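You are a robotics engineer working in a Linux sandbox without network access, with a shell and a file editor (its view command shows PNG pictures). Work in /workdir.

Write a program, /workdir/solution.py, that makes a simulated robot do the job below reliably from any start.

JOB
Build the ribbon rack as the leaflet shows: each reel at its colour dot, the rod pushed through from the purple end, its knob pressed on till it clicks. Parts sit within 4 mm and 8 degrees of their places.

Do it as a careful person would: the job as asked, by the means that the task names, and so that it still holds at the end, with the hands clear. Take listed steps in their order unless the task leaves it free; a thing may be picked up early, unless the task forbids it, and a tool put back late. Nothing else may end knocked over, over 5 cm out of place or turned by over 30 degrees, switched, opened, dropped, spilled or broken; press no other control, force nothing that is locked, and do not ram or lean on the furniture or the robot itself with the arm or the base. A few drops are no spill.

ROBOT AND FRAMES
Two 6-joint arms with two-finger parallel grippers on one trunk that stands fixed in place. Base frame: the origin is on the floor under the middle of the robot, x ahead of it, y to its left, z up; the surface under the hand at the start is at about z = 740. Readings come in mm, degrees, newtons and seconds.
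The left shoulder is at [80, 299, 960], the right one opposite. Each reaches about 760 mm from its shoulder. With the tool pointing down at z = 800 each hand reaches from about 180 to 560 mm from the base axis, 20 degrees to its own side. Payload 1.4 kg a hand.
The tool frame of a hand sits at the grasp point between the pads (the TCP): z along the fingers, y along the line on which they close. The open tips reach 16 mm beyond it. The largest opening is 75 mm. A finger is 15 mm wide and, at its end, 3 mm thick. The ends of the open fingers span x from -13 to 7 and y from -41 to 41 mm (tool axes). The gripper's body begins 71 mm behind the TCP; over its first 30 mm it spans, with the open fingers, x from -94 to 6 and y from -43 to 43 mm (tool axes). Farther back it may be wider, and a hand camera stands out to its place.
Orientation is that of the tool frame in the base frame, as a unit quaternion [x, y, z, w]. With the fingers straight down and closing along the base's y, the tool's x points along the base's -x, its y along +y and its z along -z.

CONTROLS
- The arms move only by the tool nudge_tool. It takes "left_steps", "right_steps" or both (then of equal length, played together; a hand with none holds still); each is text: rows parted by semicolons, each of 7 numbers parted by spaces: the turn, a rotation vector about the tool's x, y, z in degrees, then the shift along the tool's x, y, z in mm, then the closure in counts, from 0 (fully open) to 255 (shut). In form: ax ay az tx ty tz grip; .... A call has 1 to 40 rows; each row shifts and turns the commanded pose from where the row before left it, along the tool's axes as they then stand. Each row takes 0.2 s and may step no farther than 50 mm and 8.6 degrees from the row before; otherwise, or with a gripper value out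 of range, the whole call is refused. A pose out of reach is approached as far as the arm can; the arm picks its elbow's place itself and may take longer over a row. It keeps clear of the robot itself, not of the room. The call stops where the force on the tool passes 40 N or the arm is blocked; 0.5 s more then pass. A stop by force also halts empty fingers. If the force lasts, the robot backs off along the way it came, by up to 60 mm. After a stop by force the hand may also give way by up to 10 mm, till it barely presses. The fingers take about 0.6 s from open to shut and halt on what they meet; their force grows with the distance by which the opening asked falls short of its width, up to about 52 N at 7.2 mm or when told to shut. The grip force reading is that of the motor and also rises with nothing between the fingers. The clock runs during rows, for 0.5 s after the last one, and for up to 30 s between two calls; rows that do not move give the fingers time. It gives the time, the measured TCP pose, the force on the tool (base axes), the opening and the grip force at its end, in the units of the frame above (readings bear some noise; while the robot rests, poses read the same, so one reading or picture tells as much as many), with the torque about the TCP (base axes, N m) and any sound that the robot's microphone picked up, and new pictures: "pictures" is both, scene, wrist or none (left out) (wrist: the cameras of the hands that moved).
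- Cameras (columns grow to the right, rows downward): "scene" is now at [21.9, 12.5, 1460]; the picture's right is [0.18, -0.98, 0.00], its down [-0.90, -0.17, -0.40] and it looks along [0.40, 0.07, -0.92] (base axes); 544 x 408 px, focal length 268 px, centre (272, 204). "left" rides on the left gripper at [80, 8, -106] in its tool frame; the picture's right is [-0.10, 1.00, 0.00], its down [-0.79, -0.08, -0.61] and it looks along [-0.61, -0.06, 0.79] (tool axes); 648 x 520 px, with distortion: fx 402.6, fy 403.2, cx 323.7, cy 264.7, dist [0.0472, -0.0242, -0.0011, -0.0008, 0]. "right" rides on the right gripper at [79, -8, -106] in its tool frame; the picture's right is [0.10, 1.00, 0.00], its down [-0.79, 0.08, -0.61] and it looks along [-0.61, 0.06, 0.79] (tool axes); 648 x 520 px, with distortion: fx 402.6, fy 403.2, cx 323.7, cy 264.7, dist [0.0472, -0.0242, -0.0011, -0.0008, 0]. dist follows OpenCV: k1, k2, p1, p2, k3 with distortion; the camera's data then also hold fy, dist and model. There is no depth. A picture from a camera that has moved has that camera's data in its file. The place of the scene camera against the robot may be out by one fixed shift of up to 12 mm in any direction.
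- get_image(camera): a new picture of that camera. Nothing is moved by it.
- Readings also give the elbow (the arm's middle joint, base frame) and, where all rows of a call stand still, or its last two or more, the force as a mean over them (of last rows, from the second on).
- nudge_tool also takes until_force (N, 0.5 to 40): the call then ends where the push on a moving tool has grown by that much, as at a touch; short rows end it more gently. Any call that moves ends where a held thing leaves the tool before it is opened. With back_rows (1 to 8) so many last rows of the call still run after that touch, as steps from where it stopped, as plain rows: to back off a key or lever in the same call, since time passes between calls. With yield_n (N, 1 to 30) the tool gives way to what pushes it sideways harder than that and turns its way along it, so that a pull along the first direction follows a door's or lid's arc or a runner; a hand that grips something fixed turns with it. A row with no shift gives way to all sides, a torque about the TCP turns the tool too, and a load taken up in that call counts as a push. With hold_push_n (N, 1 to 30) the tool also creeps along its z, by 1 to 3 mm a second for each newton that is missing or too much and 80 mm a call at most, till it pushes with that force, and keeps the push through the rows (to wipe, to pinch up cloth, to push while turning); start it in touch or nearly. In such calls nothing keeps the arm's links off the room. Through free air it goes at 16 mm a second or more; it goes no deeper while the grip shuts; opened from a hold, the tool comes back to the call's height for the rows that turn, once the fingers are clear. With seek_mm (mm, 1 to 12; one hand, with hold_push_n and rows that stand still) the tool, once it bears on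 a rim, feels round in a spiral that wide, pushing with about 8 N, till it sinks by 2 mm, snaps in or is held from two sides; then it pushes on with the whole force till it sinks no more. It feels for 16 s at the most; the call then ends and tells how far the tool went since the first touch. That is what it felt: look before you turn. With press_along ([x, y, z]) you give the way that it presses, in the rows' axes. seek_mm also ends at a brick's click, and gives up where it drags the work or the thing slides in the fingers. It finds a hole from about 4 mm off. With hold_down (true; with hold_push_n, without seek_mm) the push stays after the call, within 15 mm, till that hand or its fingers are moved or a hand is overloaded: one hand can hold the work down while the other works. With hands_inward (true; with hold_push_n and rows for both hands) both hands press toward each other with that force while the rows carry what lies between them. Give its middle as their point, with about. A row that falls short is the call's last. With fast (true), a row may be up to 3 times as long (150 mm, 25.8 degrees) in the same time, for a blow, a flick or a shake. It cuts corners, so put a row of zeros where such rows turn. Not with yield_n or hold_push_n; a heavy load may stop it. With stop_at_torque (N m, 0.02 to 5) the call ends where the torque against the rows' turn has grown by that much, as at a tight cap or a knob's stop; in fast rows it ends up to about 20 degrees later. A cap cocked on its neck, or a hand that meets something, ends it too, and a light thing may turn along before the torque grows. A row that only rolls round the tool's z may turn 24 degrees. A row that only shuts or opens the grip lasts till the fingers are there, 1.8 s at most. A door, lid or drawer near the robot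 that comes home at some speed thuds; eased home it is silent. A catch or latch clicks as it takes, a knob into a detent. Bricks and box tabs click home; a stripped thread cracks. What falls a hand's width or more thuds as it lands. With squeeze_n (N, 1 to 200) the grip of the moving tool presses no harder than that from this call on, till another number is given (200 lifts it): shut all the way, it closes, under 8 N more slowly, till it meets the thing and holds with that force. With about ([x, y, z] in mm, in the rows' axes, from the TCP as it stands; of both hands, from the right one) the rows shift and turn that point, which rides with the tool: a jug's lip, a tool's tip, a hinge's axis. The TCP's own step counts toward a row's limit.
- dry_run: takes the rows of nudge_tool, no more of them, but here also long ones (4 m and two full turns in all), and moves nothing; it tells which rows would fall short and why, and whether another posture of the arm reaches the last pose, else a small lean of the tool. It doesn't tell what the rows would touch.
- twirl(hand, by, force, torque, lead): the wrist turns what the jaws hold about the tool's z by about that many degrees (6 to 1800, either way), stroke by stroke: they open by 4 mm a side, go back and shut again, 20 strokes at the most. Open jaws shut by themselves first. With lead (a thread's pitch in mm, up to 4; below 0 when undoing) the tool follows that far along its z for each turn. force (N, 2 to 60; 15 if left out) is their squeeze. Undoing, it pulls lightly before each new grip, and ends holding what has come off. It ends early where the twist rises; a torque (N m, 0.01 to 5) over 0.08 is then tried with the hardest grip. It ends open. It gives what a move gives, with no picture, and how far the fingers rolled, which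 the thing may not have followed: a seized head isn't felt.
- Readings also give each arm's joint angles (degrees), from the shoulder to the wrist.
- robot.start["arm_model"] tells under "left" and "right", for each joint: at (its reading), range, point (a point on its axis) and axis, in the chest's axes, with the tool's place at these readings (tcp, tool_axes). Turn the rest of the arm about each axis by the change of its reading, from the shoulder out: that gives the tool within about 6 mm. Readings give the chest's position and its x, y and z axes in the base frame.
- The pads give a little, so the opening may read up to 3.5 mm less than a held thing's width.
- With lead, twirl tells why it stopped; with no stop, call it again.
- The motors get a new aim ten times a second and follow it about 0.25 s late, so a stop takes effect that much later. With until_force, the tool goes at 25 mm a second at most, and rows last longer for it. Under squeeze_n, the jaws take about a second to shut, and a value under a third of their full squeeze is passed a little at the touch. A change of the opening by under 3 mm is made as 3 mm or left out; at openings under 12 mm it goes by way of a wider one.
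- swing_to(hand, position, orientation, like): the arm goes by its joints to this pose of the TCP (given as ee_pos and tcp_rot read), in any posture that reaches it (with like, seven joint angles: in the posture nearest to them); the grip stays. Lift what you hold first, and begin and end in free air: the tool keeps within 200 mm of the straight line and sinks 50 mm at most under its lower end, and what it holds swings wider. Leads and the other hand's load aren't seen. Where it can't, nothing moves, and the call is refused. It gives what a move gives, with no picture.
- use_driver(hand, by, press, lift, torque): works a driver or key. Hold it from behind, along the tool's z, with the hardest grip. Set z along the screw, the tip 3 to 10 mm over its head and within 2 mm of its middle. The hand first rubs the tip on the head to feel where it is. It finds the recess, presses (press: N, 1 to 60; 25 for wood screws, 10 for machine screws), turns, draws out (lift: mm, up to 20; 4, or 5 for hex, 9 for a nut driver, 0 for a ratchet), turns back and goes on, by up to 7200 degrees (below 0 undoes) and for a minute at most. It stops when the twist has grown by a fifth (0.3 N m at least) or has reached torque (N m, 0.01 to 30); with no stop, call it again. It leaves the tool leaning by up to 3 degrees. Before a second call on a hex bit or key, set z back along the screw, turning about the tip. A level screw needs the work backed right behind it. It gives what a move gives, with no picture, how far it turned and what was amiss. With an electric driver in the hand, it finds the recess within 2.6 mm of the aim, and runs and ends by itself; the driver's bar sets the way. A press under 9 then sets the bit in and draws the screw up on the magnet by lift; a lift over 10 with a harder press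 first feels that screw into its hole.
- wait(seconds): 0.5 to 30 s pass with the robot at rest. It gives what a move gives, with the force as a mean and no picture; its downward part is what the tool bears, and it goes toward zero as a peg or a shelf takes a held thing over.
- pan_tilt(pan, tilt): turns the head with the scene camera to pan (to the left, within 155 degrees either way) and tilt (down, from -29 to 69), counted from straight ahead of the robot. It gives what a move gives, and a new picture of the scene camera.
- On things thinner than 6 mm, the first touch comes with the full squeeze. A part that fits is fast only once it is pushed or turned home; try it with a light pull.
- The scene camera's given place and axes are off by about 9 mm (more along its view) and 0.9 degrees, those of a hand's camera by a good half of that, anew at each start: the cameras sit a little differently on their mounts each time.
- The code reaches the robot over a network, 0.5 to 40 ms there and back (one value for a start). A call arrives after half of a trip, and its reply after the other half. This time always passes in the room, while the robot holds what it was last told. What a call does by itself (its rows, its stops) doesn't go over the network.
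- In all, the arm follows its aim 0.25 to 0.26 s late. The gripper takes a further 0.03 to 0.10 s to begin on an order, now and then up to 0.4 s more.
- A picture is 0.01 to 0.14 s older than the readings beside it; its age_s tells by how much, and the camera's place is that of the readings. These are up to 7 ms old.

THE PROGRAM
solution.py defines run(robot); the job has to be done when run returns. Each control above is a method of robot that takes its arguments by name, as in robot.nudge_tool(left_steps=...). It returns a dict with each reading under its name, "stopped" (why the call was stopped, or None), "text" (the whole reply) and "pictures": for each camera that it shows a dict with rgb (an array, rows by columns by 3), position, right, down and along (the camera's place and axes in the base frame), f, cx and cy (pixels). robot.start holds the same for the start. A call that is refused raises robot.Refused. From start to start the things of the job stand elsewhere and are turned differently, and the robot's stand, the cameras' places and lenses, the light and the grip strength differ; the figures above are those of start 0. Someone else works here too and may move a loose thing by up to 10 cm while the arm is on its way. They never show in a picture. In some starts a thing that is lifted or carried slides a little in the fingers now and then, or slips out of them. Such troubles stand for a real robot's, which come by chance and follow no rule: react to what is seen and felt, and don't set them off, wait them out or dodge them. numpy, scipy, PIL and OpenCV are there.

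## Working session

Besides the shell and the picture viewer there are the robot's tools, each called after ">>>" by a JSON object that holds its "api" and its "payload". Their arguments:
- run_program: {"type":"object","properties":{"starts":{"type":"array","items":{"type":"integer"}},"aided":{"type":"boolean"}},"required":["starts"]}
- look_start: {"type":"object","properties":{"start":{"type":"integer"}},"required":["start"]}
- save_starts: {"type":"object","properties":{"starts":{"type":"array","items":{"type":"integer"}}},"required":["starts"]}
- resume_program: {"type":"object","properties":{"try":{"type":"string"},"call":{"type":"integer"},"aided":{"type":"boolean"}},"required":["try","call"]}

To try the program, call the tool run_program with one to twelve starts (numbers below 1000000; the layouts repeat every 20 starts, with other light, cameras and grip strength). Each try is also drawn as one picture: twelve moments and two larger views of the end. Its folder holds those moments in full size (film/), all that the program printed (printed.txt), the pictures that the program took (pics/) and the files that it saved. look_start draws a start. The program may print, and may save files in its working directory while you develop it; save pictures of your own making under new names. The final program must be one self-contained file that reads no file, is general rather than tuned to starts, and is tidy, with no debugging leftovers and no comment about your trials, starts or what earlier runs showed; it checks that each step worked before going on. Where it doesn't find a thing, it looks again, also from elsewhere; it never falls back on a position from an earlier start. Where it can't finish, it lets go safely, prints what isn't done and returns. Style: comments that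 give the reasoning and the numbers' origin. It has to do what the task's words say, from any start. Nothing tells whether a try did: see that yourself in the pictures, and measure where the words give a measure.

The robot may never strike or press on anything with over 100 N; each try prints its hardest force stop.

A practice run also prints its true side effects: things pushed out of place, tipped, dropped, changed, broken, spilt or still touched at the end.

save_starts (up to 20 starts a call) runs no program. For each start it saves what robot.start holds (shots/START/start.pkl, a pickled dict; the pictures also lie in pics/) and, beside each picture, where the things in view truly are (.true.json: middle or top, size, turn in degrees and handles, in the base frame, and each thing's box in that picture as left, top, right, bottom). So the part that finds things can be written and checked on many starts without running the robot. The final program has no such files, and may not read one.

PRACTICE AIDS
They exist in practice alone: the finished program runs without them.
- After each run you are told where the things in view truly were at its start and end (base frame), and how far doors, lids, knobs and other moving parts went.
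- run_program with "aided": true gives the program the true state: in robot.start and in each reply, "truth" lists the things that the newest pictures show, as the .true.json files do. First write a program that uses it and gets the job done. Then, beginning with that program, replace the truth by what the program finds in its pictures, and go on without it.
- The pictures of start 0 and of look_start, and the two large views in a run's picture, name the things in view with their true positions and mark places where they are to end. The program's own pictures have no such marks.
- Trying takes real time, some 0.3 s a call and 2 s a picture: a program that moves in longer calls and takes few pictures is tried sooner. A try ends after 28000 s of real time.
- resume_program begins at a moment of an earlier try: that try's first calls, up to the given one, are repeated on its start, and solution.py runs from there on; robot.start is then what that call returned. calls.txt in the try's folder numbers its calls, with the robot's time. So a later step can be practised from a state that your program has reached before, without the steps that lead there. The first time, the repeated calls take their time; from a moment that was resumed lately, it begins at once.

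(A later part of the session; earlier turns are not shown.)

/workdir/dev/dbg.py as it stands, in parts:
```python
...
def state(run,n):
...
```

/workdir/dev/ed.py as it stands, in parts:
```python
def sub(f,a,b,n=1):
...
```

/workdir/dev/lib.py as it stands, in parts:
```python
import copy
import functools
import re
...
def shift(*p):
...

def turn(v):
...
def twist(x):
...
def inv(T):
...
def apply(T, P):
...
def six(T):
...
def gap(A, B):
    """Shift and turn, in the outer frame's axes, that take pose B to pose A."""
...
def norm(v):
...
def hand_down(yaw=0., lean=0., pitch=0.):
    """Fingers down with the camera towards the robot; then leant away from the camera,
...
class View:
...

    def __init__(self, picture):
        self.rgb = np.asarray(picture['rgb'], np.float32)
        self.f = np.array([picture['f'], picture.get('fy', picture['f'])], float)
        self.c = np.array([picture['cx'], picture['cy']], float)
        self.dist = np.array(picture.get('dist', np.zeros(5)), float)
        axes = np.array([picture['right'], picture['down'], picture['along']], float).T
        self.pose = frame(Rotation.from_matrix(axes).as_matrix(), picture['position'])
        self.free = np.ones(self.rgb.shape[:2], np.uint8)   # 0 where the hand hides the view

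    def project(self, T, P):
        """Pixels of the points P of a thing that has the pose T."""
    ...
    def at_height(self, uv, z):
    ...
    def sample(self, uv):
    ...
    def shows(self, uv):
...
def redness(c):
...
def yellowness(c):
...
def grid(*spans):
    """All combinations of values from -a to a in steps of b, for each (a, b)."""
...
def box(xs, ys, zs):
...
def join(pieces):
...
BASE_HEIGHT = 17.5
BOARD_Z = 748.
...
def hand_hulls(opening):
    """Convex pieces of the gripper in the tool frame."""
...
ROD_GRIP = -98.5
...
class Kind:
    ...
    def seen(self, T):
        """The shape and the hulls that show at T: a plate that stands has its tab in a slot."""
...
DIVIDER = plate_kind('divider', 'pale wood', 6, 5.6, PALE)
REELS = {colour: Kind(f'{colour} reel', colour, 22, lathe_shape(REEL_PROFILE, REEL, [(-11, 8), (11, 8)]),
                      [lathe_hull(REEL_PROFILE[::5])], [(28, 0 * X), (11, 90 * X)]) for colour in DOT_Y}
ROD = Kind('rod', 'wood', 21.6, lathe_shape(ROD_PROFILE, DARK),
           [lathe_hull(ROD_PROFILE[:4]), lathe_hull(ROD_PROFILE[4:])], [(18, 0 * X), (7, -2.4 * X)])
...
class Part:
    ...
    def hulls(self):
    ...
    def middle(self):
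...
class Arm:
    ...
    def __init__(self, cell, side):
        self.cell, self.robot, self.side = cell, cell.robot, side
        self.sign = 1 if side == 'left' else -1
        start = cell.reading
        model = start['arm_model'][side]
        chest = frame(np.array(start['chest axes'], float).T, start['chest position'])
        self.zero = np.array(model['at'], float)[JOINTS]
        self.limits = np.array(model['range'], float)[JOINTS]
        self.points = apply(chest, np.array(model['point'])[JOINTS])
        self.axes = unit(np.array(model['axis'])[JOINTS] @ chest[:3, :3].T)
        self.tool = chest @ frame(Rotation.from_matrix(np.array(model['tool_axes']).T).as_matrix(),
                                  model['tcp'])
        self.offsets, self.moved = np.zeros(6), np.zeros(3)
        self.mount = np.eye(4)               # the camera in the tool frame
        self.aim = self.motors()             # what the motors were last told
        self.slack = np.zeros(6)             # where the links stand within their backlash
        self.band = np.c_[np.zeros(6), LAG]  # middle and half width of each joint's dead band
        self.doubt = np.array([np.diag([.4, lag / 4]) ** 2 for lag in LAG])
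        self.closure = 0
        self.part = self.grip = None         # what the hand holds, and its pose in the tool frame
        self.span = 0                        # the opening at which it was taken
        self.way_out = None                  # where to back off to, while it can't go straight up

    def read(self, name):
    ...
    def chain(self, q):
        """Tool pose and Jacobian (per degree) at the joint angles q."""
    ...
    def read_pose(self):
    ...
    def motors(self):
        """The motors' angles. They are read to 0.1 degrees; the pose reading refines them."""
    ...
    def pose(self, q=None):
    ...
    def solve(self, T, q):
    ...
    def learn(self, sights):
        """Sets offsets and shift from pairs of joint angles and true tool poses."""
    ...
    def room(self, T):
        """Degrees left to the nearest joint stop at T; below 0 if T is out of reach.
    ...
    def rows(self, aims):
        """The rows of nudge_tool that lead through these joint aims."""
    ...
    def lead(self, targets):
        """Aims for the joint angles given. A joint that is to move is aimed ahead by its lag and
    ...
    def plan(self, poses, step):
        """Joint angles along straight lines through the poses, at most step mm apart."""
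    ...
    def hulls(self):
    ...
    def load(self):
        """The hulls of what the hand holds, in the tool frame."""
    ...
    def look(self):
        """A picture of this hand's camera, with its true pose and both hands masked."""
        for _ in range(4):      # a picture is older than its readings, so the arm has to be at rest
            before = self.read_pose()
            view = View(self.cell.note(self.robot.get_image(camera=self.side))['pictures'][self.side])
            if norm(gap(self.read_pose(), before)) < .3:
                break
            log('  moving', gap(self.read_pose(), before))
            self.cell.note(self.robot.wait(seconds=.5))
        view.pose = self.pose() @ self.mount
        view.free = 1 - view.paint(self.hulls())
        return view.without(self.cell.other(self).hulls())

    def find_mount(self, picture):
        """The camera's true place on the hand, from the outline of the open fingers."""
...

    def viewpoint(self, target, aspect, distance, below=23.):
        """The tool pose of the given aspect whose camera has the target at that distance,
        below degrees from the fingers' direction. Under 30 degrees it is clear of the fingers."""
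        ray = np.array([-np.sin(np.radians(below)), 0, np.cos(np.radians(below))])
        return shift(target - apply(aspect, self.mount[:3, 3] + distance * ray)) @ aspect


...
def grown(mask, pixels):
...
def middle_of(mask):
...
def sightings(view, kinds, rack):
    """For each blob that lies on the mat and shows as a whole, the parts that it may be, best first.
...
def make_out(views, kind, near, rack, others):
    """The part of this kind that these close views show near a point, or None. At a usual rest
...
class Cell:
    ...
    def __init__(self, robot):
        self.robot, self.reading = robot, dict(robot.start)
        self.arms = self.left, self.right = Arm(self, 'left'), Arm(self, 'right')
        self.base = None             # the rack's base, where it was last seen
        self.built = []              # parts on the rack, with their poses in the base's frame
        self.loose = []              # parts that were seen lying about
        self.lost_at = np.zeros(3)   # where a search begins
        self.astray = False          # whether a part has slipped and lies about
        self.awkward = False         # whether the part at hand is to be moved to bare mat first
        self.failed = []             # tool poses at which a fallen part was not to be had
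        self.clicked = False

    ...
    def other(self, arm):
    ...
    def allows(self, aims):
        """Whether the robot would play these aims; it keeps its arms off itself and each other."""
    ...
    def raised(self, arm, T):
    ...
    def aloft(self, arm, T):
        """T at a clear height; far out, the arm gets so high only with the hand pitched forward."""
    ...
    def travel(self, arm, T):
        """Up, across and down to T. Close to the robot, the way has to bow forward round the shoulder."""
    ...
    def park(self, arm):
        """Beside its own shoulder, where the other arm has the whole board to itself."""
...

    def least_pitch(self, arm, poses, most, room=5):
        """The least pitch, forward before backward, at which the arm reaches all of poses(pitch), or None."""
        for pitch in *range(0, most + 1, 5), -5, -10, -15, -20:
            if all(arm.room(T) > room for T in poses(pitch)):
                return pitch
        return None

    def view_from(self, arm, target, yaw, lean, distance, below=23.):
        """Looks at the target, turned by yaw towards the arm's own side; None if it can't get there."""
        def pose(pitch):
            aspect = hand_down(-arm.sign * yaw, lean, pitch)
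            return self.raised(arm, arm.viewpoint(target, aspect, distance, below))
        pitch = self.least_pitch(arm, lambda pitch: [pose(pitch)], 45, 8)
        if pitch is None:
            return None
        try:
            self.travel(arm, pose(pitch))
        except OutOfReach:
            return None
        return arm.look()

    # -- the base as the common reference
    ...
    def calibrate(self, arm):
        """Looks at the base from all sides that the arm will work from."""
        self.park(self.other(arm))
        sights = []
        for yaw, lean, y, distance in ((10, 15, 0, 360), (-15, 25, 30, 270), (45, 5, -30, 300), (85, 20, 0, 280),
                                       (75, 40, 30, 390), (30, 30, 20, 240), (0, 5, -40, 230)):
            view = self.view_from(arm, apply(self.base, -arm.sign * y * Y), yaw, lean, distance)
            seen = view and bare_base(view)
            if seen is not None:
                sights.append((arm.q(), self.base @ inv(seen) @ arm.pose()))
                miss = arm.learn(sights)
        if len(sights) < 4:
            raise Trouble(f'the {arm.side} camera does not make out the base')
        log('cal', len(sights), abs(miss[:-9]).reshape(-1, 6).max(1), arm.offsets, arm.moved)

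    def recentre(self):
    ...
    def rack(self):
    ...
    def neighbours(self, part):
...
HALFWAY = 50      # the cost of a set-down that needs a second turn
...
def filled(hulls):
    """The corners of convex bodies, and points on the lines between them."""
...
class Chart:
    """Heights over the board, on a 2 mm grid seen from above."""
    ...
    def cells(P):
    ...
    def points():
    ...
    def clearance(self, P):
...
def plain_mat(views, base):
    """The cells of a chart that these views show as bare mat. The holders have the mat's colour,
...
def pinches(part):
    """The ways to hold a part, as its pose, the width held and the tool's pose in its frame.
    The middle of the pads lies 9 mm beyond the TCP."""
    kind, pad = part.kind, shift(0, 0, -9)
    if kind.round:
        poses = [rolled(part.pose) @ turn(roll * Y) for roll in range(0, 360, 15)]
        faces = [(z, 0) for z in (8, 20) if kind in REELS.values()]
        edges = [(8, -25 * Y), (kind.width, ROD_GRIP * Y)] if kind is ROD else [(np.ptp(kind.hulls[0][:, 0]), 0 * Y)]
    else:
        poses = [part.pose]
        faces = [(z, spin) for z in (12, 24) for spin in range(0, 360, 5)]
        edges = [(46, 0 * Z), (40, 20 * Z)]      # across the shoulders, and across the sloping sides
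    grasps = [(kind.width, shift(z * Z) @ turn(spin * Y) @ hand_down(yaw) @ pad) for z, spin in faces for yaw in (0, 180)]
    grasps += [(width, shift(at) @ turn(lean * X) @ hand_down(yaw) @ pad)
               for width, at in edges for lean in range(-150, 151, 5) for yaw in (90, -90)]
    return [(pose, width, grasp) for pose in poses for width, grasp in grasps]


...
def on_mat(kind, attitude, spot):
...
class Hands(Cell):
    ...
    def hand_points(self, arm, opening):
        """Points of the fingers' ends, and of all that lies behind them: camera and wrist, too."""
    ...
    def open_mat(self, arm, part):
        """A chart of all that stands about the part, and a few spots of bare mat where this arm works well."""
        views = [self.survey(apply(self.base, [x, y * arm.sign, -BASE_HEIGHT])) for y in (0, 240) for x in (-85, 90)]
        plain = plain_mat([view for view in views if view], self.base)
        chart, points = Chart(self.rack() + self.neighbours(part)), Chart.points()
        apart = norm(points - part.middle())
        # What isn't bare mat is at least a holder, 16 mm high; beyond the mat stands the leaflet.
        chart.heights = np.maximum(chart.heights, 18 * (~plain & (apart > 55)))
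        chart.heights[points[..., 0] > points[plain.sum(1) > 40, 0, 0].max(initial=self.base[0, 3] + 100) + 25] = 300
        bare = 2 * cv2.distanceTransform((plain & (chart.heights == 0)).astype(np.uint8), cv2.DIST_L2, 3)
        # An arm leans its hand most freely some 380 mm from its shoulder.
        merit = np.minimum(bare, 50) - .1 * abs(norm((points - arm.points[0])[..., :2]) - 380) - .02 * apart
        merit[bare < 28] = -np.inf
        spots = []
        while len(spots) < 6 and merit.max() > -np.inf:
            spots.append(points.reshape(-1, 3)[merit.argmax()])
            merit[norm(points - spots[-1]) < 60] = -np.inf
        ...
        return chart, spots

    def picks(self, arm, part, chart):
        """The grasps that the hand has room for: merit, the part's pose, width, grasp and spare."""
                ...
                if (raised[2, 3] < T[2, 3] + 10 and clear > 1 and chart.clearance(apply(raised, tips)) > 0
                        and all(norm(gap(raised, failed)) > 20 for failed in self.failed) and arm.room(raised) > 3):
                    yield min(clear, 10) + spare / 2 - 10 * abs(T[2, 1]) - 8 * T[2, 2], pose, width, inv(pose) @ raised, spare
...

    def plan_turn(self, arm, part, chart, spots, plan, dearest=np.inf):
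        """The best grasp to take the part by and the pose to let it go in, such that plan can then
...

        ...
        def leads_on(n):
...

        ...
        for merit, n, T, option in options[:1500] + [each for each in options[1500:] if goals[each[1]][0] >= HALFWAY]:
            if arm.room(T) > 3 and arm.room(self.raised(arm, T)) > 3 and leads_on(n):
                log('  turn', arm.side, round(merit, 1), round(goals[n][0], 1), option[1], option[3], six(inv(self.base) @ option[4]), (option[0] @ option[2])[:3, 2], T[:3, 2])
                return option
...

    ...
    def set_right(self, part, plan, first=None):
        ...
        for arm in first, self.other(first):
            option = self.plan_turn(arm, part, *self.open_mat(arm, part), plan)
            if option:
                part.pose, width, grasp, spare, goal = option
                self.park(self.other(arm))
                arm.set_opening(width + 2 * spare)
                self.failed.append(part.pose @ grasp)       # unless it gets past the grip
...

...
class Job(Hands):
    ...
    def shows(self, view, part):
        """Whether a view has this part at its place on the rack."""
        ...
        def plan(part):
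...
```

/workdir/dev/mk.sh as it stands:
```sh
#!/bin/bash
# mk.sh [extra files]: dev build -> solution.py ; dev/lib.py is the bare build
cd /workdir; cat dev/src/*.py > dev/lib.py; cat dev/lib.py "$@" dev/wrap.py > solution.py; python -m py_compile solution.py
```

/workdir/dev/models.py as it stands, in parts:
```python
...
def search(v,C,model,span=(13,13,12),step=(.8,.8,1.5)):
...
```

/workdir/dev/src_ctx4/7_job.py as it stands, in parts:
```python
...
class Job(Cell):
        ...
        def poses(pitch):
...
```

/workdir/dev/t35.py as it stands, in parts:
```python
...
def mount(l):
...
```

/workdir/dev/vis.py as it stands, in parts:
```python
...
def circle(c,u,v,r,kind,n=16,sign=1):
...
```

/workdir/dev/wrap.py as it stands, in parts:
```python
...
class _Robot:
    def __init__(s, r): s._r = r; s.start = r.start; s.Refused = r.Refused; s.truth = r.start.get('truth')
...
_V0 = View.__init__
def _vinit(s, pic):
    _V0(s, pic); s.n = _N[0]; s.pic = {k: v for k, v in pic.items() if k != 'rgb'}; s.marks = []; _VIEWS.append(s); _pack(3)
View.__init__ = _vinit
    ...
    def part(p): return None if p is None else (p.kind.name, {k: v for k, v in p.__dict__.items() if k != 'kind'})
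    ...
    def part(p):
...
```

View /workdir/pics/a.png

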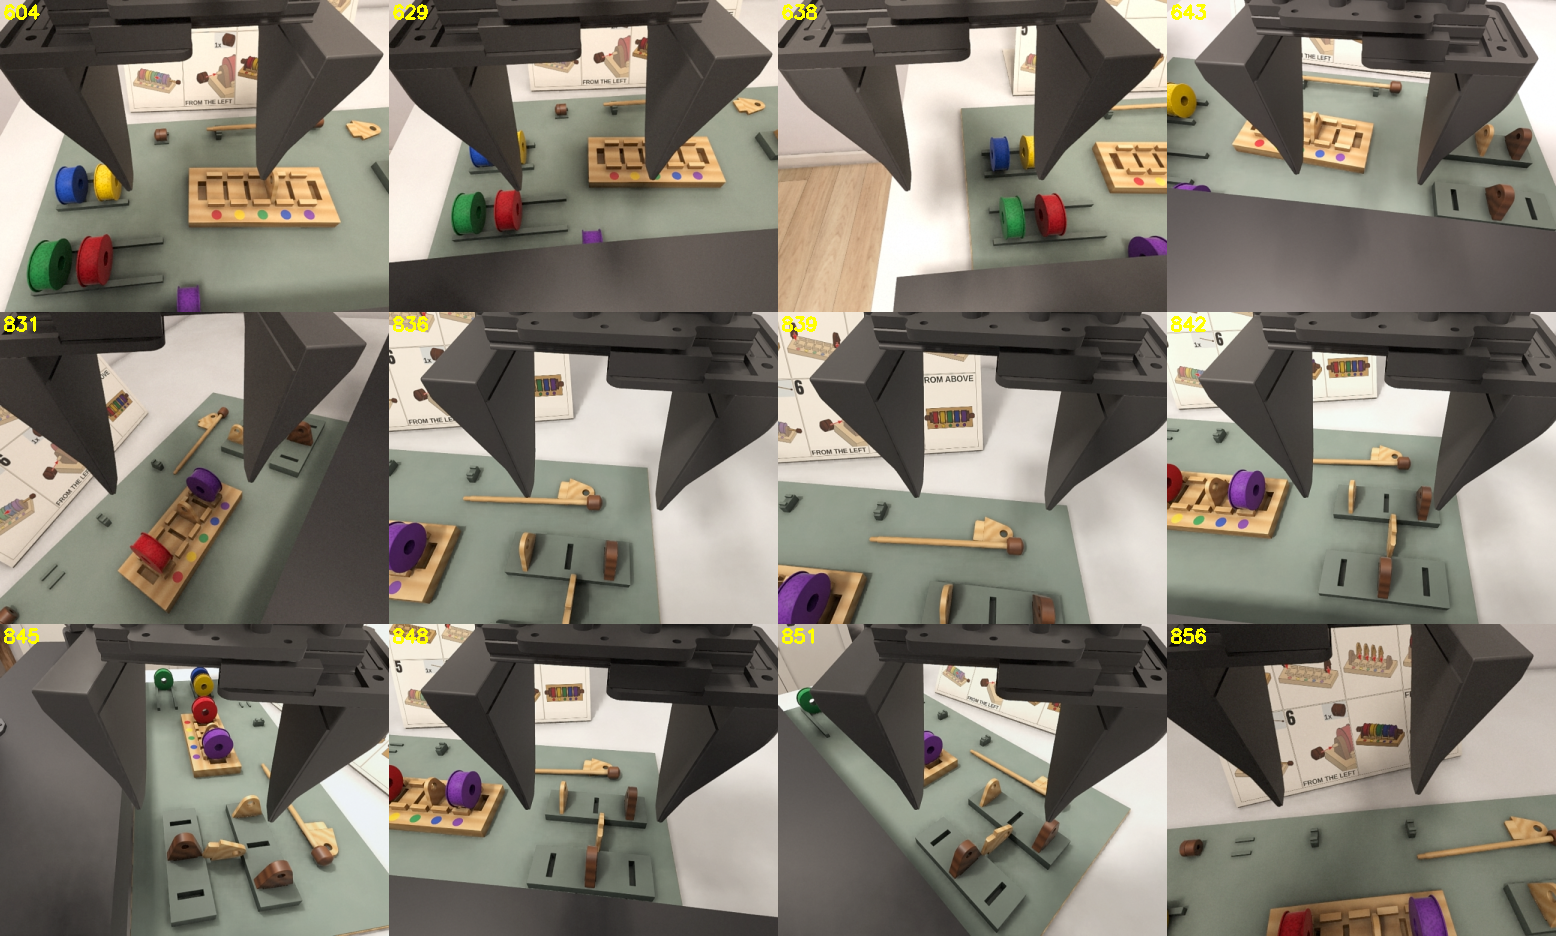

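```bash
cd /workdir; dev/py <<'P'
j=state('026_start120',604); a=j.left
print(a.limits.T, a.points[0], a.mount[:3,3])
def body(a,T):
    P=apply(a.chain(a.solve(T,np.array([0,45,75,55,90,0]))[0])[0],hand_hulls(22)[4]); P=P[P[:,2]<875]
    return P[:,0].min() if len(P) else 999
for y in 60,160,260,350:
    out=[]
    for pitch in range(0,-61,-10):
        T=shift(177+6,y,775)@turn(-pitch*Y)@shift(0,0,21)@hand_down()
        T2=shift(177+6,y,775)@turn(-pitch*Y)@shift(0,0,21)@hand_down(180)
        out.append((pitch,round(a.room(T)),round(a.room(T2))))
    print(y,out)
P
grep -h "meet the robot" runs/026_start1{20,26}/log.txt | cut -c1-330 | head -3
```

```text
[[-148.  -88.    2.  -88.    2. -118.]
 [ 173.  118.  175.   88.  178.  118.]] [ 60.1 300.2 919. ] [  77.19    8.88 -107.03]
60 [(0, 48, 8), (-10, 47, 1), (-20, 40, -7), (-30, 31, -14), (-40, 22, -22), (-50, 12, -31), (-60, 1, -39)]
160 [(0, 30, -3), (-10, 37, -13), (-20, 44, -21), (-30, 36, -29), (-40, 27, -37), (-50, 18, -43), (-60, 8, -49)]
260 [(0, 20, -36), (-10, 28, -44), (-20, 37, -49), (-30, 37, -52), (-40, 29, -55), (-50, 20, -57), (-60, 12, -59)]
350 [(0, 20, -28), (-10, 28, -37), (-20, 37, -43), (-30, 37, -47), (-40, 29, -50), (-50, 20, -53), (-60, 12, -55)]
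[194]   >> dry_run None right hand would fall short: row 16 (row 16: the arm would meet the robot's body; short by 4.0 mm and 5.0 degrees; no clear posture reaches the last pose from here; it does with the tool turned by [7.0, 29.0, 5.0] degrees about the base axes)
[195]   >> dry_run None right hand would fall short: row 16 (row 16: the arm would meet the robot's body; short by 5.0 mm and 2.0 degrees; no clear posture reaches the last pose from here; it does with the tool turned by [7.0, 29.0, 5.0] degrees about the base axes)
[196]   >> dry_run None right hand would fall short: row 16 (row 16: the arm would meet the robot's body; short by 5.0 mm and 1.0 degrees; no clear posture reaches the last pose from here; it does with the tool turned by [7.0, 29.0, 5.0] degrees about the base axes)
```

```bash
cd /workdir; cat > /tmp/probe.py <<'E'
def run(robot):
    job = Job(robot); a = job.left; a.find_mount(robot.start['pictures']['left'])
    here = a.read_pose()
    def row(A, B):
        s = six(inv(A) @ B); return ' '.join(f'{v:.3f}' for v in (*s[3:], *s[:3])) + ' 200'
    for name, R in ('down', hand_down()), ('yaw90', hand_down(-90)), ('back45', hand_down(0, 0, -45)), ('back20', hand_down(0, 0, -20)), ('knob', hand_down(-90, 35)), ('knobback', hand_down(-90, 35, -40)):
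        out = []
        for z in 750, 770, 790, 800, 820, 850, 870:
            A = shift(330, 150, z) @ R; rows = [row(here, A)]; last = A
            for x in range(320, 125, -5):
                B = shift(x, 150, z) @ R; rows.append(row(last, B)); last = B
            t = robot.dry_run(left_steps='; '.join(rows))['text']
            m = re.search(r'row (\d+)[^(]*\(row \d+: ([^;]*)', t)
            out.append((z, 330 - 5 * int(m[1]), m[2][-12:]) if m else (z, None))
        print(name, out)
E
dev/mk.sh /tmp/probe.py
```

```text
(no output)
```

>>> {"api": "run_program", "payload": {"starts": [120], "aided": true}}

```text
start 120: the program ran to its end; ended at 6 s after 42 calls; force stops 0; side effects: none; picture: runs/028_start120/film.png
truly, at the start (base frame, mm): rack divider middle [228.0, -170.0, 777.0], turned -90.0 degrees; end plate middle [228.0, -220.0, 777.0], turned -90.0 degrees; rack divider middle [228.0, -270.0, 777.0], turned -90.0 degrees; rack divider middle [328.0, -170.0, 777.0], turned -90.0 degrees; rack divider middle [328.0, -220.0, 777.0], turned -90.0 degrees; end plate middle [328.0, -270.0, 777.0], turned -90.0 degrees; ribbon reel middle [238.0, 265.0, 776.0], turned 179.0 degrees; ribbon reel middle [343.0, 265.0, 776.0], turned 178.0 degrees; ribbon reel middle [238.0, 315.0, 776.0], turned 179.0 degrees; ribbon reel middle [343.0, 315.0, 776.0], turned 178.0 degrees; ribbon reel middle [238.0, 215.0, 776.0], turned 178.0 degrees; rack rod middle [443.0, 7.0, 766.0], turned 0.0 degrees; end knob middle [443.0, 193.0, 759.0], turned -93.0 degrees; rack base middle [309.0, 35.0, 761.0], turned -90.0 degrees; ribbon project board middle [323.0, 20.0, 753.0], turned -90.0 degrees; leaflet middle [614.0, 42.0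, 873.0], turned -92.0 degrees
truly, at the end (base frame, mm): rack divider middle [228.0, -170.0, 777.0], turned -90.0 degrees; end plate middle [228.0, -220.0, 777.0], turned -90.0 degrees; rack divider middle [228.0, -270.0, 777.0], turned -90.0 degrees; rack divider middle [328.0, -170.0, 777.0], turned -90.0 degrees; rack divider middle [328.0, -220.0, 777.0], turned -90.0 degrees; end plate middle [328.0, -270.0, 777.0], turned -90.0 degrees; ribbon reel middle [238.0, 265.0, 776.0], turned 179.0 degrees; ribbon reel middle [343.0, 265.0, 776.0], turned 178.0 degrees; ribbon reel middle [238.0, 315.0, 776.0], turned 179.0 degrees; ribbon reel middle [343.0, 315.0, 776.0], turned 178.0 degrees; ribbon reel middle [238.0, 215.0, 776.0], turned 178.0 degrees; rack rod middle [443.0, 7.0, 766.0], turned 0.0 degrees; end knob middle [443.0, 193.0, 759.0], turned -93.0 degrees; rack base middle [309.0, 35.0, 761.0], turned -90.0 degrees; ribbon project board middle [323.0, 20.0, 753.0], turned -90.0 degrees; leaflet middle [614.0, 42.0, 873.0], turned -92.0 degrees
down [(750, 250, "robot's body"), (770, 165, "robot's body"), (790, 165, "robot's body"), (800, 165, "robot's body"), (820, 165, "robot's body"), (850, 165, "robot's body"), (870, 165, "robot's body")]
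yaw90 [(750, 220, "robot's body"), (770, 220, "robot's body"), (790, 220, "robot's body"), (800, 220, "robot's body"), (820, 215, "robot's body"), (850, 205, "robot's body"), (870, 200, "robot's body")]
back45 [(750, None), (770, 325, 'he shoulder)'), (790, 325, 'he shoulder)'), (800, 325, 'he shoulder)'), (820, 325, 'he shoulder)'), (850, 325, 'he shoulder)'), (870, 325, 'he shoulder)')]
back20 [(750, 150, "robot's body"), (770, 155, "robot's body"), (790, 165, "robot's body"), (800, 170, "robot's body"), (820, 170, "robot's body"), (850, 170, "robot's body"), (870, 170, "robot's body")]
knob [(750, 220, "robot's body"), (770, 220, "robot's body"), (790, 220, "robot's body"), (800, 220, "robot's body"), (820, 220, "robot's body"), (850, 205, "robot's body"), (870, 200, "robot's body")]
knobback [(750, 185, "robot's body"), (770, 195, "robot's body"), (790, 200, "robot's body"), (800, 200, "robot's body"), (820, 200, "robot's body"), (850, 140, "robot's body"), (870, 140, "robot's body")]
```

```bash
cd /workdir; cp -r dev/src dev/src_ctx7; cat dev/ed.py; python - <<'P'
import sys; sys.path.insert(0,'dev'); from ed import sub
# white balance
sub(2,'''    def __init__(self, picture):
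        self.rgb = np.asarray(picture['rgb'], np.float32)
''','''    def __init__(self, picture, gains=(1, 1, 1)):
        rgb = np.asarray(picture['rgb'], np.float32)      # what has clipped stays at 255
        self.rgb = np.dstack([np.interp(rgb[..., i], (0, 200, 255), (0, 200 * gain, 255))
                              for i, gain in enumerate(gains)]).astype(np.float32)
''')
sub(4,'''        self.aim = self.motors()             #''','''        self.gains = np.ones(3)              # what takes out its colour cast
        self.aim = self.motors()             #''')
sub(4,"['pictures'][self.side])\n            if norm","['pictures'][self.side], self.gains)\n            if norm")
sub(4,'''    def viewpoint(self''','''    def balance(self, view, base):
        """Sets the gains so that the mat around the base shows in its usual colour."""
        uv = view.project(base, [[x, y, -BASE_HEIGHT] for x, y in grid((110, 5), (150, 5)) if abs(x) > 70])
        mat = np.median(view.sample(uv[None, view.shows(uv)])[0], 0)
        self.gains *= np.exp([-.03 - redness(mat), 0, yellowness(mat) - .15]).clip(.85, 1.15)

    def viewpoint(self''')
sub(6,'''                miss = arm.learn(sights)
''','''                miss = arm.learn(sights)
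                arm.balance(view, seen)
''')
sub(6,"arm.offsets, arm.moved)\n","arm.offsets, arm.moved, arm.gains)\n")
# backward pitch and views close to the robot
sub(6,'''    def least_pitch(self, arm, poses, most, room=5):
        """The least pitch, forward before backward, at which the arm reaches all of poses(pitch), or None."""
        for pitch in *range(0, most + 1, 5), -5, -10, -15, -20:
''','''    def least_pitch(self, arm, poses, most, room=5):
        """The least pitch, forward before backward, at which the arm reaches all of poses(pitch), or None."""
        for pitch in *range(0, most + 1, 5), *range(-5, -41, -5):
''')
sub(6,'''        pitch = self.least_pitch(arm, lambda pitch: [pose(pitch)], 45, 8)
        if pitch is None:
            return None
        try:
            self.travel(arm, pose(pitch))
        except OutOfReach:
            return None
        return arm.look()
''','''        least = self.least_pitch(arm, lambda pitch: [pose(pitch)], 45, 8)
        for pitch in [] if least is None else [least, least - 20, least - 35]:      # back from the robot's body
            with contextlib.suppress(OutOfReach):
                if arm.room(pose(pitch)) > 8:
                    self.travel(arm, pose(pitch))
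                    return arm.look()
        return None
''')
sub(1,"import copy\n","import contextlib\nimport copy\n")
sub('h',"edges = [(46, 0 * Z), (40, 20 * Z)]      # across the shoulders, and across the sloping sides",
 "edges = [(46, 0 * Z, 0), (54, 13 * Z, 90)]      # across the shoulders, and lengthwise; the sloping sides would slip")
sub('h',"edges = [(8, -25 * Y), (kind.width, ROD_GRIP * Y)] if kind is ROD else [(np.ptp(kind.hulls[0][:, 0]), 0 * Y)]",
 """edges = [(np.ptp(kind.hulls[0][:, 0]), 0 * Y, 0)]
        if kind is ROD:
            edges = [(kind.width, ROD_GRIP * Y, 0)] + [(8, y * Y, 0) for y in (-25, 15, 55)]""")
sub('h','''    grasps += [(width, shift(at) @ turn(lean * X) @ hand_down(yaw) @ pad)
               for width, at in edges for''','''    grasps += [(width, shift(at) @ turn(spin * Y) @ turn(lean * X) @ hand_down(yaw) @ pad)
               for width, at, spin in edges for''')
sub('h','''        chart.heights[points[..., 0] > points[plain.sum(1) > 40, 0, 0].max(initial=self.base[0, 3] + 100) + 25] = 300
''','''        beyond = points[..., 0] - points[plain.sum(1) > 40, 0, 0].max(initial=self.base[0, 3] + 150)
        chart.heights = np.maximum(chart.heights, 4 * (beyond - 45))
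''')
sub('h',"beyond the mat stands the leaflet.","some 50 mm beyond the mat leans the leaflet.")
sub('h','''            if arm.room(T) > 3 and arm.room(self.raised(arm, T)) > 3 and leads_on(n):
''','''            if (arm.room(T) > 3 and arm.room(self.raised(arm, T)) > 3 and leads_on(n)
                    and self.gets_to(arm, option[0] @ option[2]) and self.gets_to(arm, T)):
''')
sub('h','''    def picks(self''','''    def gets_to(self, arm, T):
        """Within 280 mm, the robot is asked whether its own body is in the way of T."""
        if any(norm(gap(T, failed)) < 20 for failed in self.failed):
            return False
        with contextlib.suppress(OutOfReach):
            way = [self.aloft(arm, shift(T[:3, 3] * [0, 1, 0] + 330 * X) @ hand_down()), self.aloft(arm, T), T]
            if T[0, 3] > 280 or self.allows({arm: arm.lead(arm.plan(way, 30))}):
                return True
        self.failed.append(T)
        return False

    def picks(self''')
sub('h','''                        and all(norm(gap(raised, failed)) > 20 for failed in self.failed) and arm.room(raised) > 3):''','''                        and arm.room(raised) > 3):''')
sub('h','''            option = self.plan_turn(arm, part, *self.open_mat(arm, part), plan)
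            if option:
                part.pose, width, grasp, spare, goal = option
                self.park(self.other(arm))
''','''            chart, spots = self.open_mat(arm, part)
            self.park(self.other(arm))
            option = self.plan_turn(arm, part, chart, spots, plan)
            if option:
                part.pose, width, grasp, spare, goal = option
''')
sub('h','''                self.astray = False
                return how[0]''','''                self.astray, self.failed = False, []
                return how[0]''')
P
sed -i 's/def _vinit(s, pic):/def _vinit(s, pic, *g):/; s/_V0(s, pic);/_V0(s, pic, *g);/' dev/wrap.py; dev/mk.sh; cat /tmp/t2.py
```

```text
def sub(f,a,b,n=1):
    f='/workdir/dev/src/'+{'1':'1_geo.py','2':'2_vision.py','3':'3_shapes.py','4':'4_arm.py','5':'5_find.py','6':'6_cell.py','7':'7_job.py','h':'6b_hands.py'}.get(str(f),str(f))
    s=open(f).read(); assert a in s,(f,a); open(f,'w').write(s.replace(a,b,n))
import time,sys
class Got(Exception): pass
def getplan(j,f,*a):
    def fetch(kind,plan,arm=None): raise Got(plan)
    j.fetch=fetch
    try: f(*a)
    except Got as e: return e.args[0]
for run,n,lo,hi in (('025_start100',394,370,390),('025_start105',480,445,476)):
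    V=load(run); j=state(run,n); j.failed=[]
    views=[V[k] for k in V if lo<k<hi]; it=iter(views*1000)
    j.survey=lambda spot: None
    import lib; pm=lib.plain_mat; PL=plain_mat(views,j.base); lib.plain_mat=lambda v,b: PL
    print(run)
    def test(kind,plan,R,at,arm=None):
        part=Part(kind,on_mat(kind,R,apply(j.base,[*at,0]))); t=time.time(); LOG.clear()
        if plan(part): print('  normal'); return
        a=arm or j.nearer(part.middle())
        o=j.plan_turn(a,part,*j.open_mat(a,part),plan)
        print('  ',kind.name,angles(R).round(),f'{time.time()-t:.0f}s',*(LOG[-1][1:] if o else ['NONE']))
    plan=getplan(j,j.take_plate,DIVIDER,4)
    for yaw in 0,180: test(DIVIDER,plan,turn(yaw*Z)@turn(ON_SIDE*Y),(-20,-130))
    for yaw in 0,90,180,-90: test(DIVIDER,plan,turn(yaw*Z)@turn(90*X),(-60,-140))
    plan=getplan(j,j.fit_reel,'red'); test(REELS['red'],plan,turn(90*X),(-30,140))
    plan=getplan(j,j.take_round,j.left,KNOB,3)
    for R in turn(90*X),turn(-90*X),turn(170*Z): test(KNOB,plan,R,(90,150),j.left)
    plan=getplan(j,j.take_round,j.right,ROD,ROD_GRIP)
    test(ROD,plan,turn(100*Z)@turn(-2.4*X),(20,-135),j.right)
    lib.plain_mat=pm
```

```bash
cd /workdir; python - <<'P'
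import sys; sys.path.insert(0,'dev'); from ed import sub
sub(5,'''    """For each blob that lies on the mat and shows as a whole, the parts that it may be, best first.
    Wood can't be told from the rack, so there the rack is masked."""''','''    """For each blob, the parts that it may be, best first. Wood has to show as a whole, and as it
    can't be told from the rack, the rack is masked."""''')
sub(5,'''    # The mat is greener than the leaflet, whose drawings look much like the parts.
''','''    # The leaflet's drawings look much like the parts. But the mat is greener than paper, and what
    # has rolled off it is nearer than the leaflet, which stands 230 mm or more behind the base.
''')
sub(5,'''            if len(inside) < 150 or (blob & edge).any() or mat[grown(blob, 9) > grown(blob, 4)].mean() < .35:
                continue
            shade = 'pale ' if np.median(yellowness(inside) - redness(inside)) > .04 else 'dark '
''','''            if len(inside) < 150 or colour == 'wood' and (blob & edge).any():
                continue
            shade = 'pale ' if np.median(yellowness(inside) - redness(inside)) > .04 else 'dark '
            rolled_off = (colour != 'wood' or shade == 'dark ') and (
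                view.at_height(middle_of(blob), BOARD_Z)[0, 0] < rack[0][:, 0].mean() + 230)
            if mat[grown(blob, 9) > grown(blob, 4)].mean() < .35 and not rolled_off:
                continue
''')
sub(5,'''def make_out(views, kind, near, rack, others):
    """The part of this kind that these close views show near a point, or None. At a usual rest
    about 90 % of its outline fits; a part that has tumbled can pass for that to 75 %."""
    guesses = [(view, part.pose) for view in views for parts in sightings(view, [kind], rack)
               for part in parts if norm(part.middle() - near) < 30]
''','''def make_out(views, seen, rack, others):
    """A part that was seen from afar as these close views show it, or None. At a usual rest about
    90 % of its outline fits; a part that has tumbled can pass for that to 75 %."""
    kind, near = seen.kind, seen.middle()
    guesses = [(view, part.pose) for view in views for parts in sightings(view, [kind], rack)
               for part in parts if norm(part.middle() - near) < (60 if kind in REELS.values() else 30)]
    guesses = guesses or [(view, seen.pose) for view in views]      # it may touch another of its colour
''')
sub(6,"make_out(clear + hidden, part.kind, part.middle(), self.rack(), self.neighbours(part))","make_out(clear + hidden, part, self.rack(), self.neighbours(part))")
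sub(6,"        self.failed = []             # tool poses at which a fallen part was not to be had\n","")
sub(4,"        self.way_out = None ","        self.failed = []                     # tool poses at which a fallen part was not to be had\n        self.way_out = None ")
sub('h',"for failed in self.failed","for failed in arm.failed")
sub('h',"self.failed.append(T)","arm.failed.append(T)")
sub('h',"self.failed.append(part","arm.failed.append(part")
sub('h',"self.failed.pop()","arm.failed.pop()")
sub('h',"self.astray, self.failed = False, []","self.astray, self.left.failed, self.right.failed = False, [], []")
P
dev/mk.sh; cat > /tmp/t3.py <<'P'
import time,sys,lib
class Got(Exception): pass
def getplan(j,f,*a):
    def fetch(kind,plan,arm=None): raise Got(plan)
    j.fetch=fetch
    try: f(*a)
    except Got as e: return e.args[0]
def case(run,n,lo,hi,what,pose,arms=None):
    V=load(run); j=state(run,n); j.allows=lambda aims: True
    views=[V[k] for k in V if lo<k<=hi]
    j.survey=lambda spot: None
    pm=lib.plain_mat; PL=plain_mat(views,j.base); lib.plain_mat=lambda v,b: PL
    kind,plan={'d':lambda:(DIVIDER,getplan(j,j.take_plate,DIVIDER,4)),'r':lambda:(ROD,getplan(j,j.take_round,j.right,ROD,ROD_GRIP))}[what]()
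    part=Part(kind,j.base@twist(np.array(pose,float)))
    for a in j.right,j.left:
        t=time.time(); LOG.clear(); a.failed=[]
        o=j.plan_turn(a,part,*j.open_mat(a,part),plan)
        print(run,n,bool(plan(part)),f'{time.time()-t:.0f}s',*(LOG[-1][1:] if o else ['NONE']))
        if o: break
    lib.plain_mat=pm
case('026_start120',115,99,115,'d',[-35.71,-138.39,-14.67,87.08,26.84,26.17])
case('026_start120',218,202,218,'d',[-82.69,-101.79,-14.68,90.12,2.87,2.8])
case('026_start123',216,202,218,'d',[7.83,-122.59,-14.65,71.24,-65.4,-64.38])
case('026_start126',116,100,116,'d',[-62.11,-125.3,-15.05,39.87,-102.11,-103.17])
case('026_start131',606,590,606,'d',[-59.54,-116.64,-15.24,3.53,126.69,127.75])
case('026_start121',1232,1218,1234,'r',[160.08,-174.02,-11.52,-1.93,-0.72,30.36])
case('026_start131',151,137,153,'r',[169.13,-116.16,-17.69,-4.06,4.69,79.94])
P
dev/py < /tmp/t3.py
```

```text
026_start120 115 False 19s NONE
026_start120 115 False 21s left -29.0 59 54 8 [  76.97 -155.34  -14.7     0.83 -126.74 -127.06] [-0.22 -0.15 -0.96] [ 0.26 -0.   -0.97]
026_start120 218 False 21s NONE
026_start120 218 False 17s left -30.0 58 46 3 [  97.13   86.52  -14.43    5.77 -124.43 -124.65] [-0.  0. -1.] [ 0.  0. -1.]
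026_start123 216 False 26s NONE
026_start123 216 False 12s NONE
026_start126 116 False 10s NONE
026_start126 116 False 9s NONE
026_start131 606 False 32s NONE
026_start131 606 False 14s left -27.4 58 46 8 [-107.15  -66.81  -15.04    0.13 -126.96 -127.57] [-0.03 -0.25 -0.97] [ 0.   -0.26 -0.97]
026_start121 1232 False 5s NONE
026_start121 1232 False 16s NONE
026_start131 151 False 2s NONE
026_start131 151 False 3s NONE
```

```bash
cd /workdir; dev/py <<'P'
j=state('026_start131',606); a=j.right; kind=DIVIDER
chart=Chart([])
for at in (100,-230),(-100,-30):
  spot=apply(j.base,[*at,0])
  print(spot)
  for yaw in range(-180,180,45):
    part=Part(kind,on_mat(kind,turn(yaw*Z)@turn(90*X),spot))
    ok=[]
    for merit,pose,width,grasp,spare in j.picks(a,part,chart):
        if width!=46: continue
        hand=np.vstack(j.hand_points(a,54)); best=None
        for y2 in range(-180,180,15):
            T=on_mat(kind,turn(y2*Z),spot)@grasp
            if T[2,2]<-.5:
                c=chart.clearance(apply(T,hand)); r=a.room(T)
                best=max(best or (-999,),(min(c,r),round(c),round(r),y2))
        if best: ok.append((round(np.degrees(np.arcsin((pose@grasp)[2,0]))),)+best[1:])
    print(yaw,ok)
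P
```

```text
[ 602.97 -194.36  766.65]
-180 []
-135 [(-30, -30, -1, 45), (-35, -20, 1, 45), (-40, -10, 18, 30), (-45, 1, 15, 165)]
-90 [(-30, -30, -1, 45), (-35, -20, 1, 45), (-40, -10, 18, 30), (-45, 1, 15, 165)]
-45 [(-30, -30, -1, 45), (-35, -20, 1, 45), (-40, -10, 18, 30), (-45, 1, 15, 165)]
0 []
45 []
90 []
135 []
[403.21   5.87 765.86]
-180 []
-135 [(-30, -30, 30, -150), (30, -25, 46, 165), (-35, -20, 34, -150), (35, -11, 49, 165), (-40, -10, 37, -150), (40, 2, 53, 165), (-45, 1, 39, -150)]
-90 [(-30, -30, 30, -150), (-35, -20, 34, -150), (-40, -10, 37, -150), (-45, 1, 39, -150)]
-45 [(-30, -30, 30, -150), (-35, -20, 34, -150), (-40, -10, 37, -150), (-45, 1, 39, -150)]
0 [(-30, -30, 30, -150), (-35, -20, 34, -150), (-40, -10, 37, -150), (-45, 1, 39, -150)]
45 [(-30, -30, 30, -150), (30, -25, 46, 165), (-35, -20, 34, -150), (35, -11, 49, 165), (-40, -10, 37, -150), (40, 2, 53, 165), (-45, 1, 39, -150)]
90 []
135 []
```

```bash
cd /workdir; dev/py <<'P'
j=state('026_start131',606); a=j.right; kind=DIVIDER
chart=Chart([]); spot=apply(j.base,[-100,-30,0]); tips,rest=j.hand_points(a,62)
for yaw in -90,0,90,180:
    part=Part(kind,on_mat(kind,turn(yaw*Z)@turn(90*X),spot)); out=[]
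    for pose,width,grasp in pinches(part):
        T=pose@grasp
        if width!=46 or not -.9<T[2,2]<-.49 : continue
        if (grasp[2,2]>0): continue
        up=748.5-apply(T,tips)[:,2].min(); R=shift(0,0,up)@T
        out.append((round(np.degrees(np.arcsin(T[2,0]))),round(up),round(chart.clearance(apply(R,rest))),round(a.room(R))))
    print(yaw,out)
P
```

```text
-90 [(-30, 7, 25, 66), (30, 5, 12, -13), (-35, 7, 24, 63), (35, 5, 9, -13), (-40, 7, 22, 59), (40, 6, 6, -14), (-45, 7, 11, 55), (45, 6, -5, -15), (-50, 7, -1, 51), (50, 6, -15, -16), (-55, 7, -14, 47), (55, 9, -22, -19), (-60, 7, -29, 43), (60, 12, -29, -22)]
0 [(-30, 7, 25, 66), (30, 5, 12, -5), (-35, 7, 24, 61), (35, 5, 9, -5), (-40, 7, 22, 57), (40, 6, 6, -6), (-45, 7, 11, 53), (45, 6, -5, -6), (-50, 7, -1, 48), (50, 6, -15, -8), (-55, 7, -14, 44), (55, 9, -22, -10), (-60, 7, -29, 39), (60, 12, -29, -12)]
90 [(-30, 7, 25, -27), (30, 5, 12, -90), (-35, 7, 24, -29), (35, 5, 9, -90), (-40, 7, 22, -90), (40, 6, 6, -90), (-45, 7, 11, -90), (45, 6, -5, -90), (-50, 7, -1, -90), (50, 6, -15, -90), (-55, 7, -14, -90), (55, 9, -22, -90), (-60, 7, -29, -90), (60, 12, -29, -90)]
180 [(-30, 7, 25, -21), (30, 5, 12, -90), (-35, 7, 24, -24), (35, 5, 9, -90), (-40, 7, 22, -90), (40, 6, 6, -90), (-45, 7, 11, -90), (45, 6, -5, -90), (-50, 7, -1, -90), (50, 6, -15, -90), (-55, 7, -14, -90), (55, 9, -22, -90), (-60, 7, -29, -90), (60, 12, -29, -90)]
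```

```bash
cd /workdir; python - <<'P'
import sys; sys.path.insert(0,'dev'); from ed import sub
sub('h',"for lean in range(-150, 151, 5) for yaw","for lean in np.arange(-147.5, 150, 5) for yaw")
sub('h',"""        out += [(HALFWAY + 5, turn(yaw * Z) @ turn(90 * s * X)) for yaw in (0, 180) for s in (1, -1)]""",
"""        out += [(HALFWAY + 5, turn(yaw * Z) @ turn(90 * s * X)) for yaw in (90, -90) for s in (1, -1)]""")
sub('h',"""filled(hulls[1:4:2] + [hulls[4], camera, box((0, -90), (-45, 45), (-100, -220))])""","""filled(hulls[1:4:2] + [body, camera, wrist])""")
sub('h',"""        return filled(hulls[0:4:2])""","""        body, wrist = box((6, -94), (-55, 55), (-71, -101)), box((0, -90), (-45, 45), (-100, -220))
        return filled(hulls[0:4:2])""")
P
dev/mk.sh; dev/py < /tmp/t3.py
```

```text
026_start120 115 False 8s right -24.3 55 46 8 [ 130.82 -219.64  -14.86   69.74  -68.66  -68.83] [-0.03  0.03 -1.  ] [ 0.04  0.   -1.  ]
026_start120 218 False 27s NONE
026_start120 218 False 22s NONE
026_start123 216 False 30s right -28.4 59 54 8 [ 130.6  -292.55  -14.89   68.36  -70.69  -70.79] [-0.    0.03 -1.  ] [-0.    0.04 -1.  ]
026_start126 116 False 11s right -26.5 57 54 8 [  92.54 -143.49  -15.17   69.56  -68.94  -69.2 ] [-0.1  -0.08 -0.99] [-0.   -0.13 -0.99]
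026_start131 606 False 34s NONE
026_start131 606 False 17s NONE
026_start121 1232 False 4s NONE
026_start121 1232 False 12s NONE
026_start131 151 False 1s NONE
026_start131 151 False 2s NONE
```

```bash
cd /workdir; cat > /tmp/t4.py <<'P'
exec(open('/tmp/t3.py').read().split("case('026")[0])
def dbg(run,n,lo,hi,kind,pose,side):
    V=load(run); j=state(run,n); j.allows=lambda aims: True
    views=[V[k] for k in V if lo<k<=hi]; j.survey=lambda spot: None
    pm=lib.plain_mat; PL=plain_mat(views,j.base); lib.plain_mat=lambda v,b: PL
    part=Part(kind,j.base@twist(np.array(pose,float))); a=getattr(j,side); a.failed=[]
    chart,spots=j.open_mat(a,part); lib.plain_mat=pm
    pk=list(j.picks(a,part,chart)); print(run,side,j.base[:2,3],LOG[-1],len(pk),sorted({(p[2],round(p[3][1,3])) for p in pk}))
    im=cv2.applyColorMap(np.clip(chart.heights*6,0,255).astype(np.uint8),cv2.COLORMAP_JET)
    for h in part.hulls():
        for p in np.c_[chart.cells(filled([h]))[::-1]]: im[p[1],p[0]]=255
    for s in spots: cv2.circle(im,tuple(int(c[0]) for c in chart.cells(s[None])[::-1]),3,(0,255,0),-1)
    return im[::-1,::-1][:330]
ims=[dbg('026_start120',218,202,218,DIVIDER,[-82.69,-101.79,-14.68,90.12,2.87,2.8],'right'),
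dbg('026_start131',606,590,606,DIVIDER,[-59.54,-116.64,-15.24,3.53,126.69,127.75],'right'),
dbg('026_start121',1232,1218,1234,ROD,[160.08,-174.02,-11.52,-1.93,-0.72,30.36],'right'),
dbg('026_start131',151,137,153,ROD,[169.13,-116.16,-17.69,-4.06,4.69,79.94],'right')]
cv2.imwrite('pics/a.png',np.vstack([np.hstack(ims[:2]),np.hstack(ims[2:])]))
P
dev/py < /tmp/t4.py
```

```text
026_start120 right [313.26  47.89] ('  spots', [array([ 111., -244.]), array([ 109., -304.]), array([  65., -152.]), array([ -25., -152.]), array([-85.,  -8.]), array([-81.,  54.])]) 16 [(46, 12), (46, 13), (46, 14), (46, 15), (54, 12), (54, 13)]
026_start131 right [503.25  35.75] ('  spots', [array([-101.,  -38.]), array([-99.,  22.]), array([-113., -142.]), array([-101.,   82.]), array([ 117., -174.]), array([ 121., -276.])]) 15 [(46, 13), (46, 14), (46, 15), (46, 16), (54, 14), (54, 15)]
026_start121 right [421.83  68.74] ('  spots', [array([  86., -145.])]) 127 [(8, -30), (8, -29), (8, -28), (8, -27), (8, -26), (8, -25), (8, -24), (8, -23), (8, -22), (8, -21), (8, -20), (8, 9), (8, 10), (8, 11), (8, 12), (8, 13), (8, 14), (8, 15), (8, 16), (8, 17), (8, 18), (8, 19), (8, 20)]
026_start131 right [503.43  35.93] ('  spots', [array([ -97., -118.]), array([-99., -58.]), array([-101.,    2.]), array([ 117., -174.]), array([ 121., -276.]), array([-99.,  62.])]) 0 []
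```

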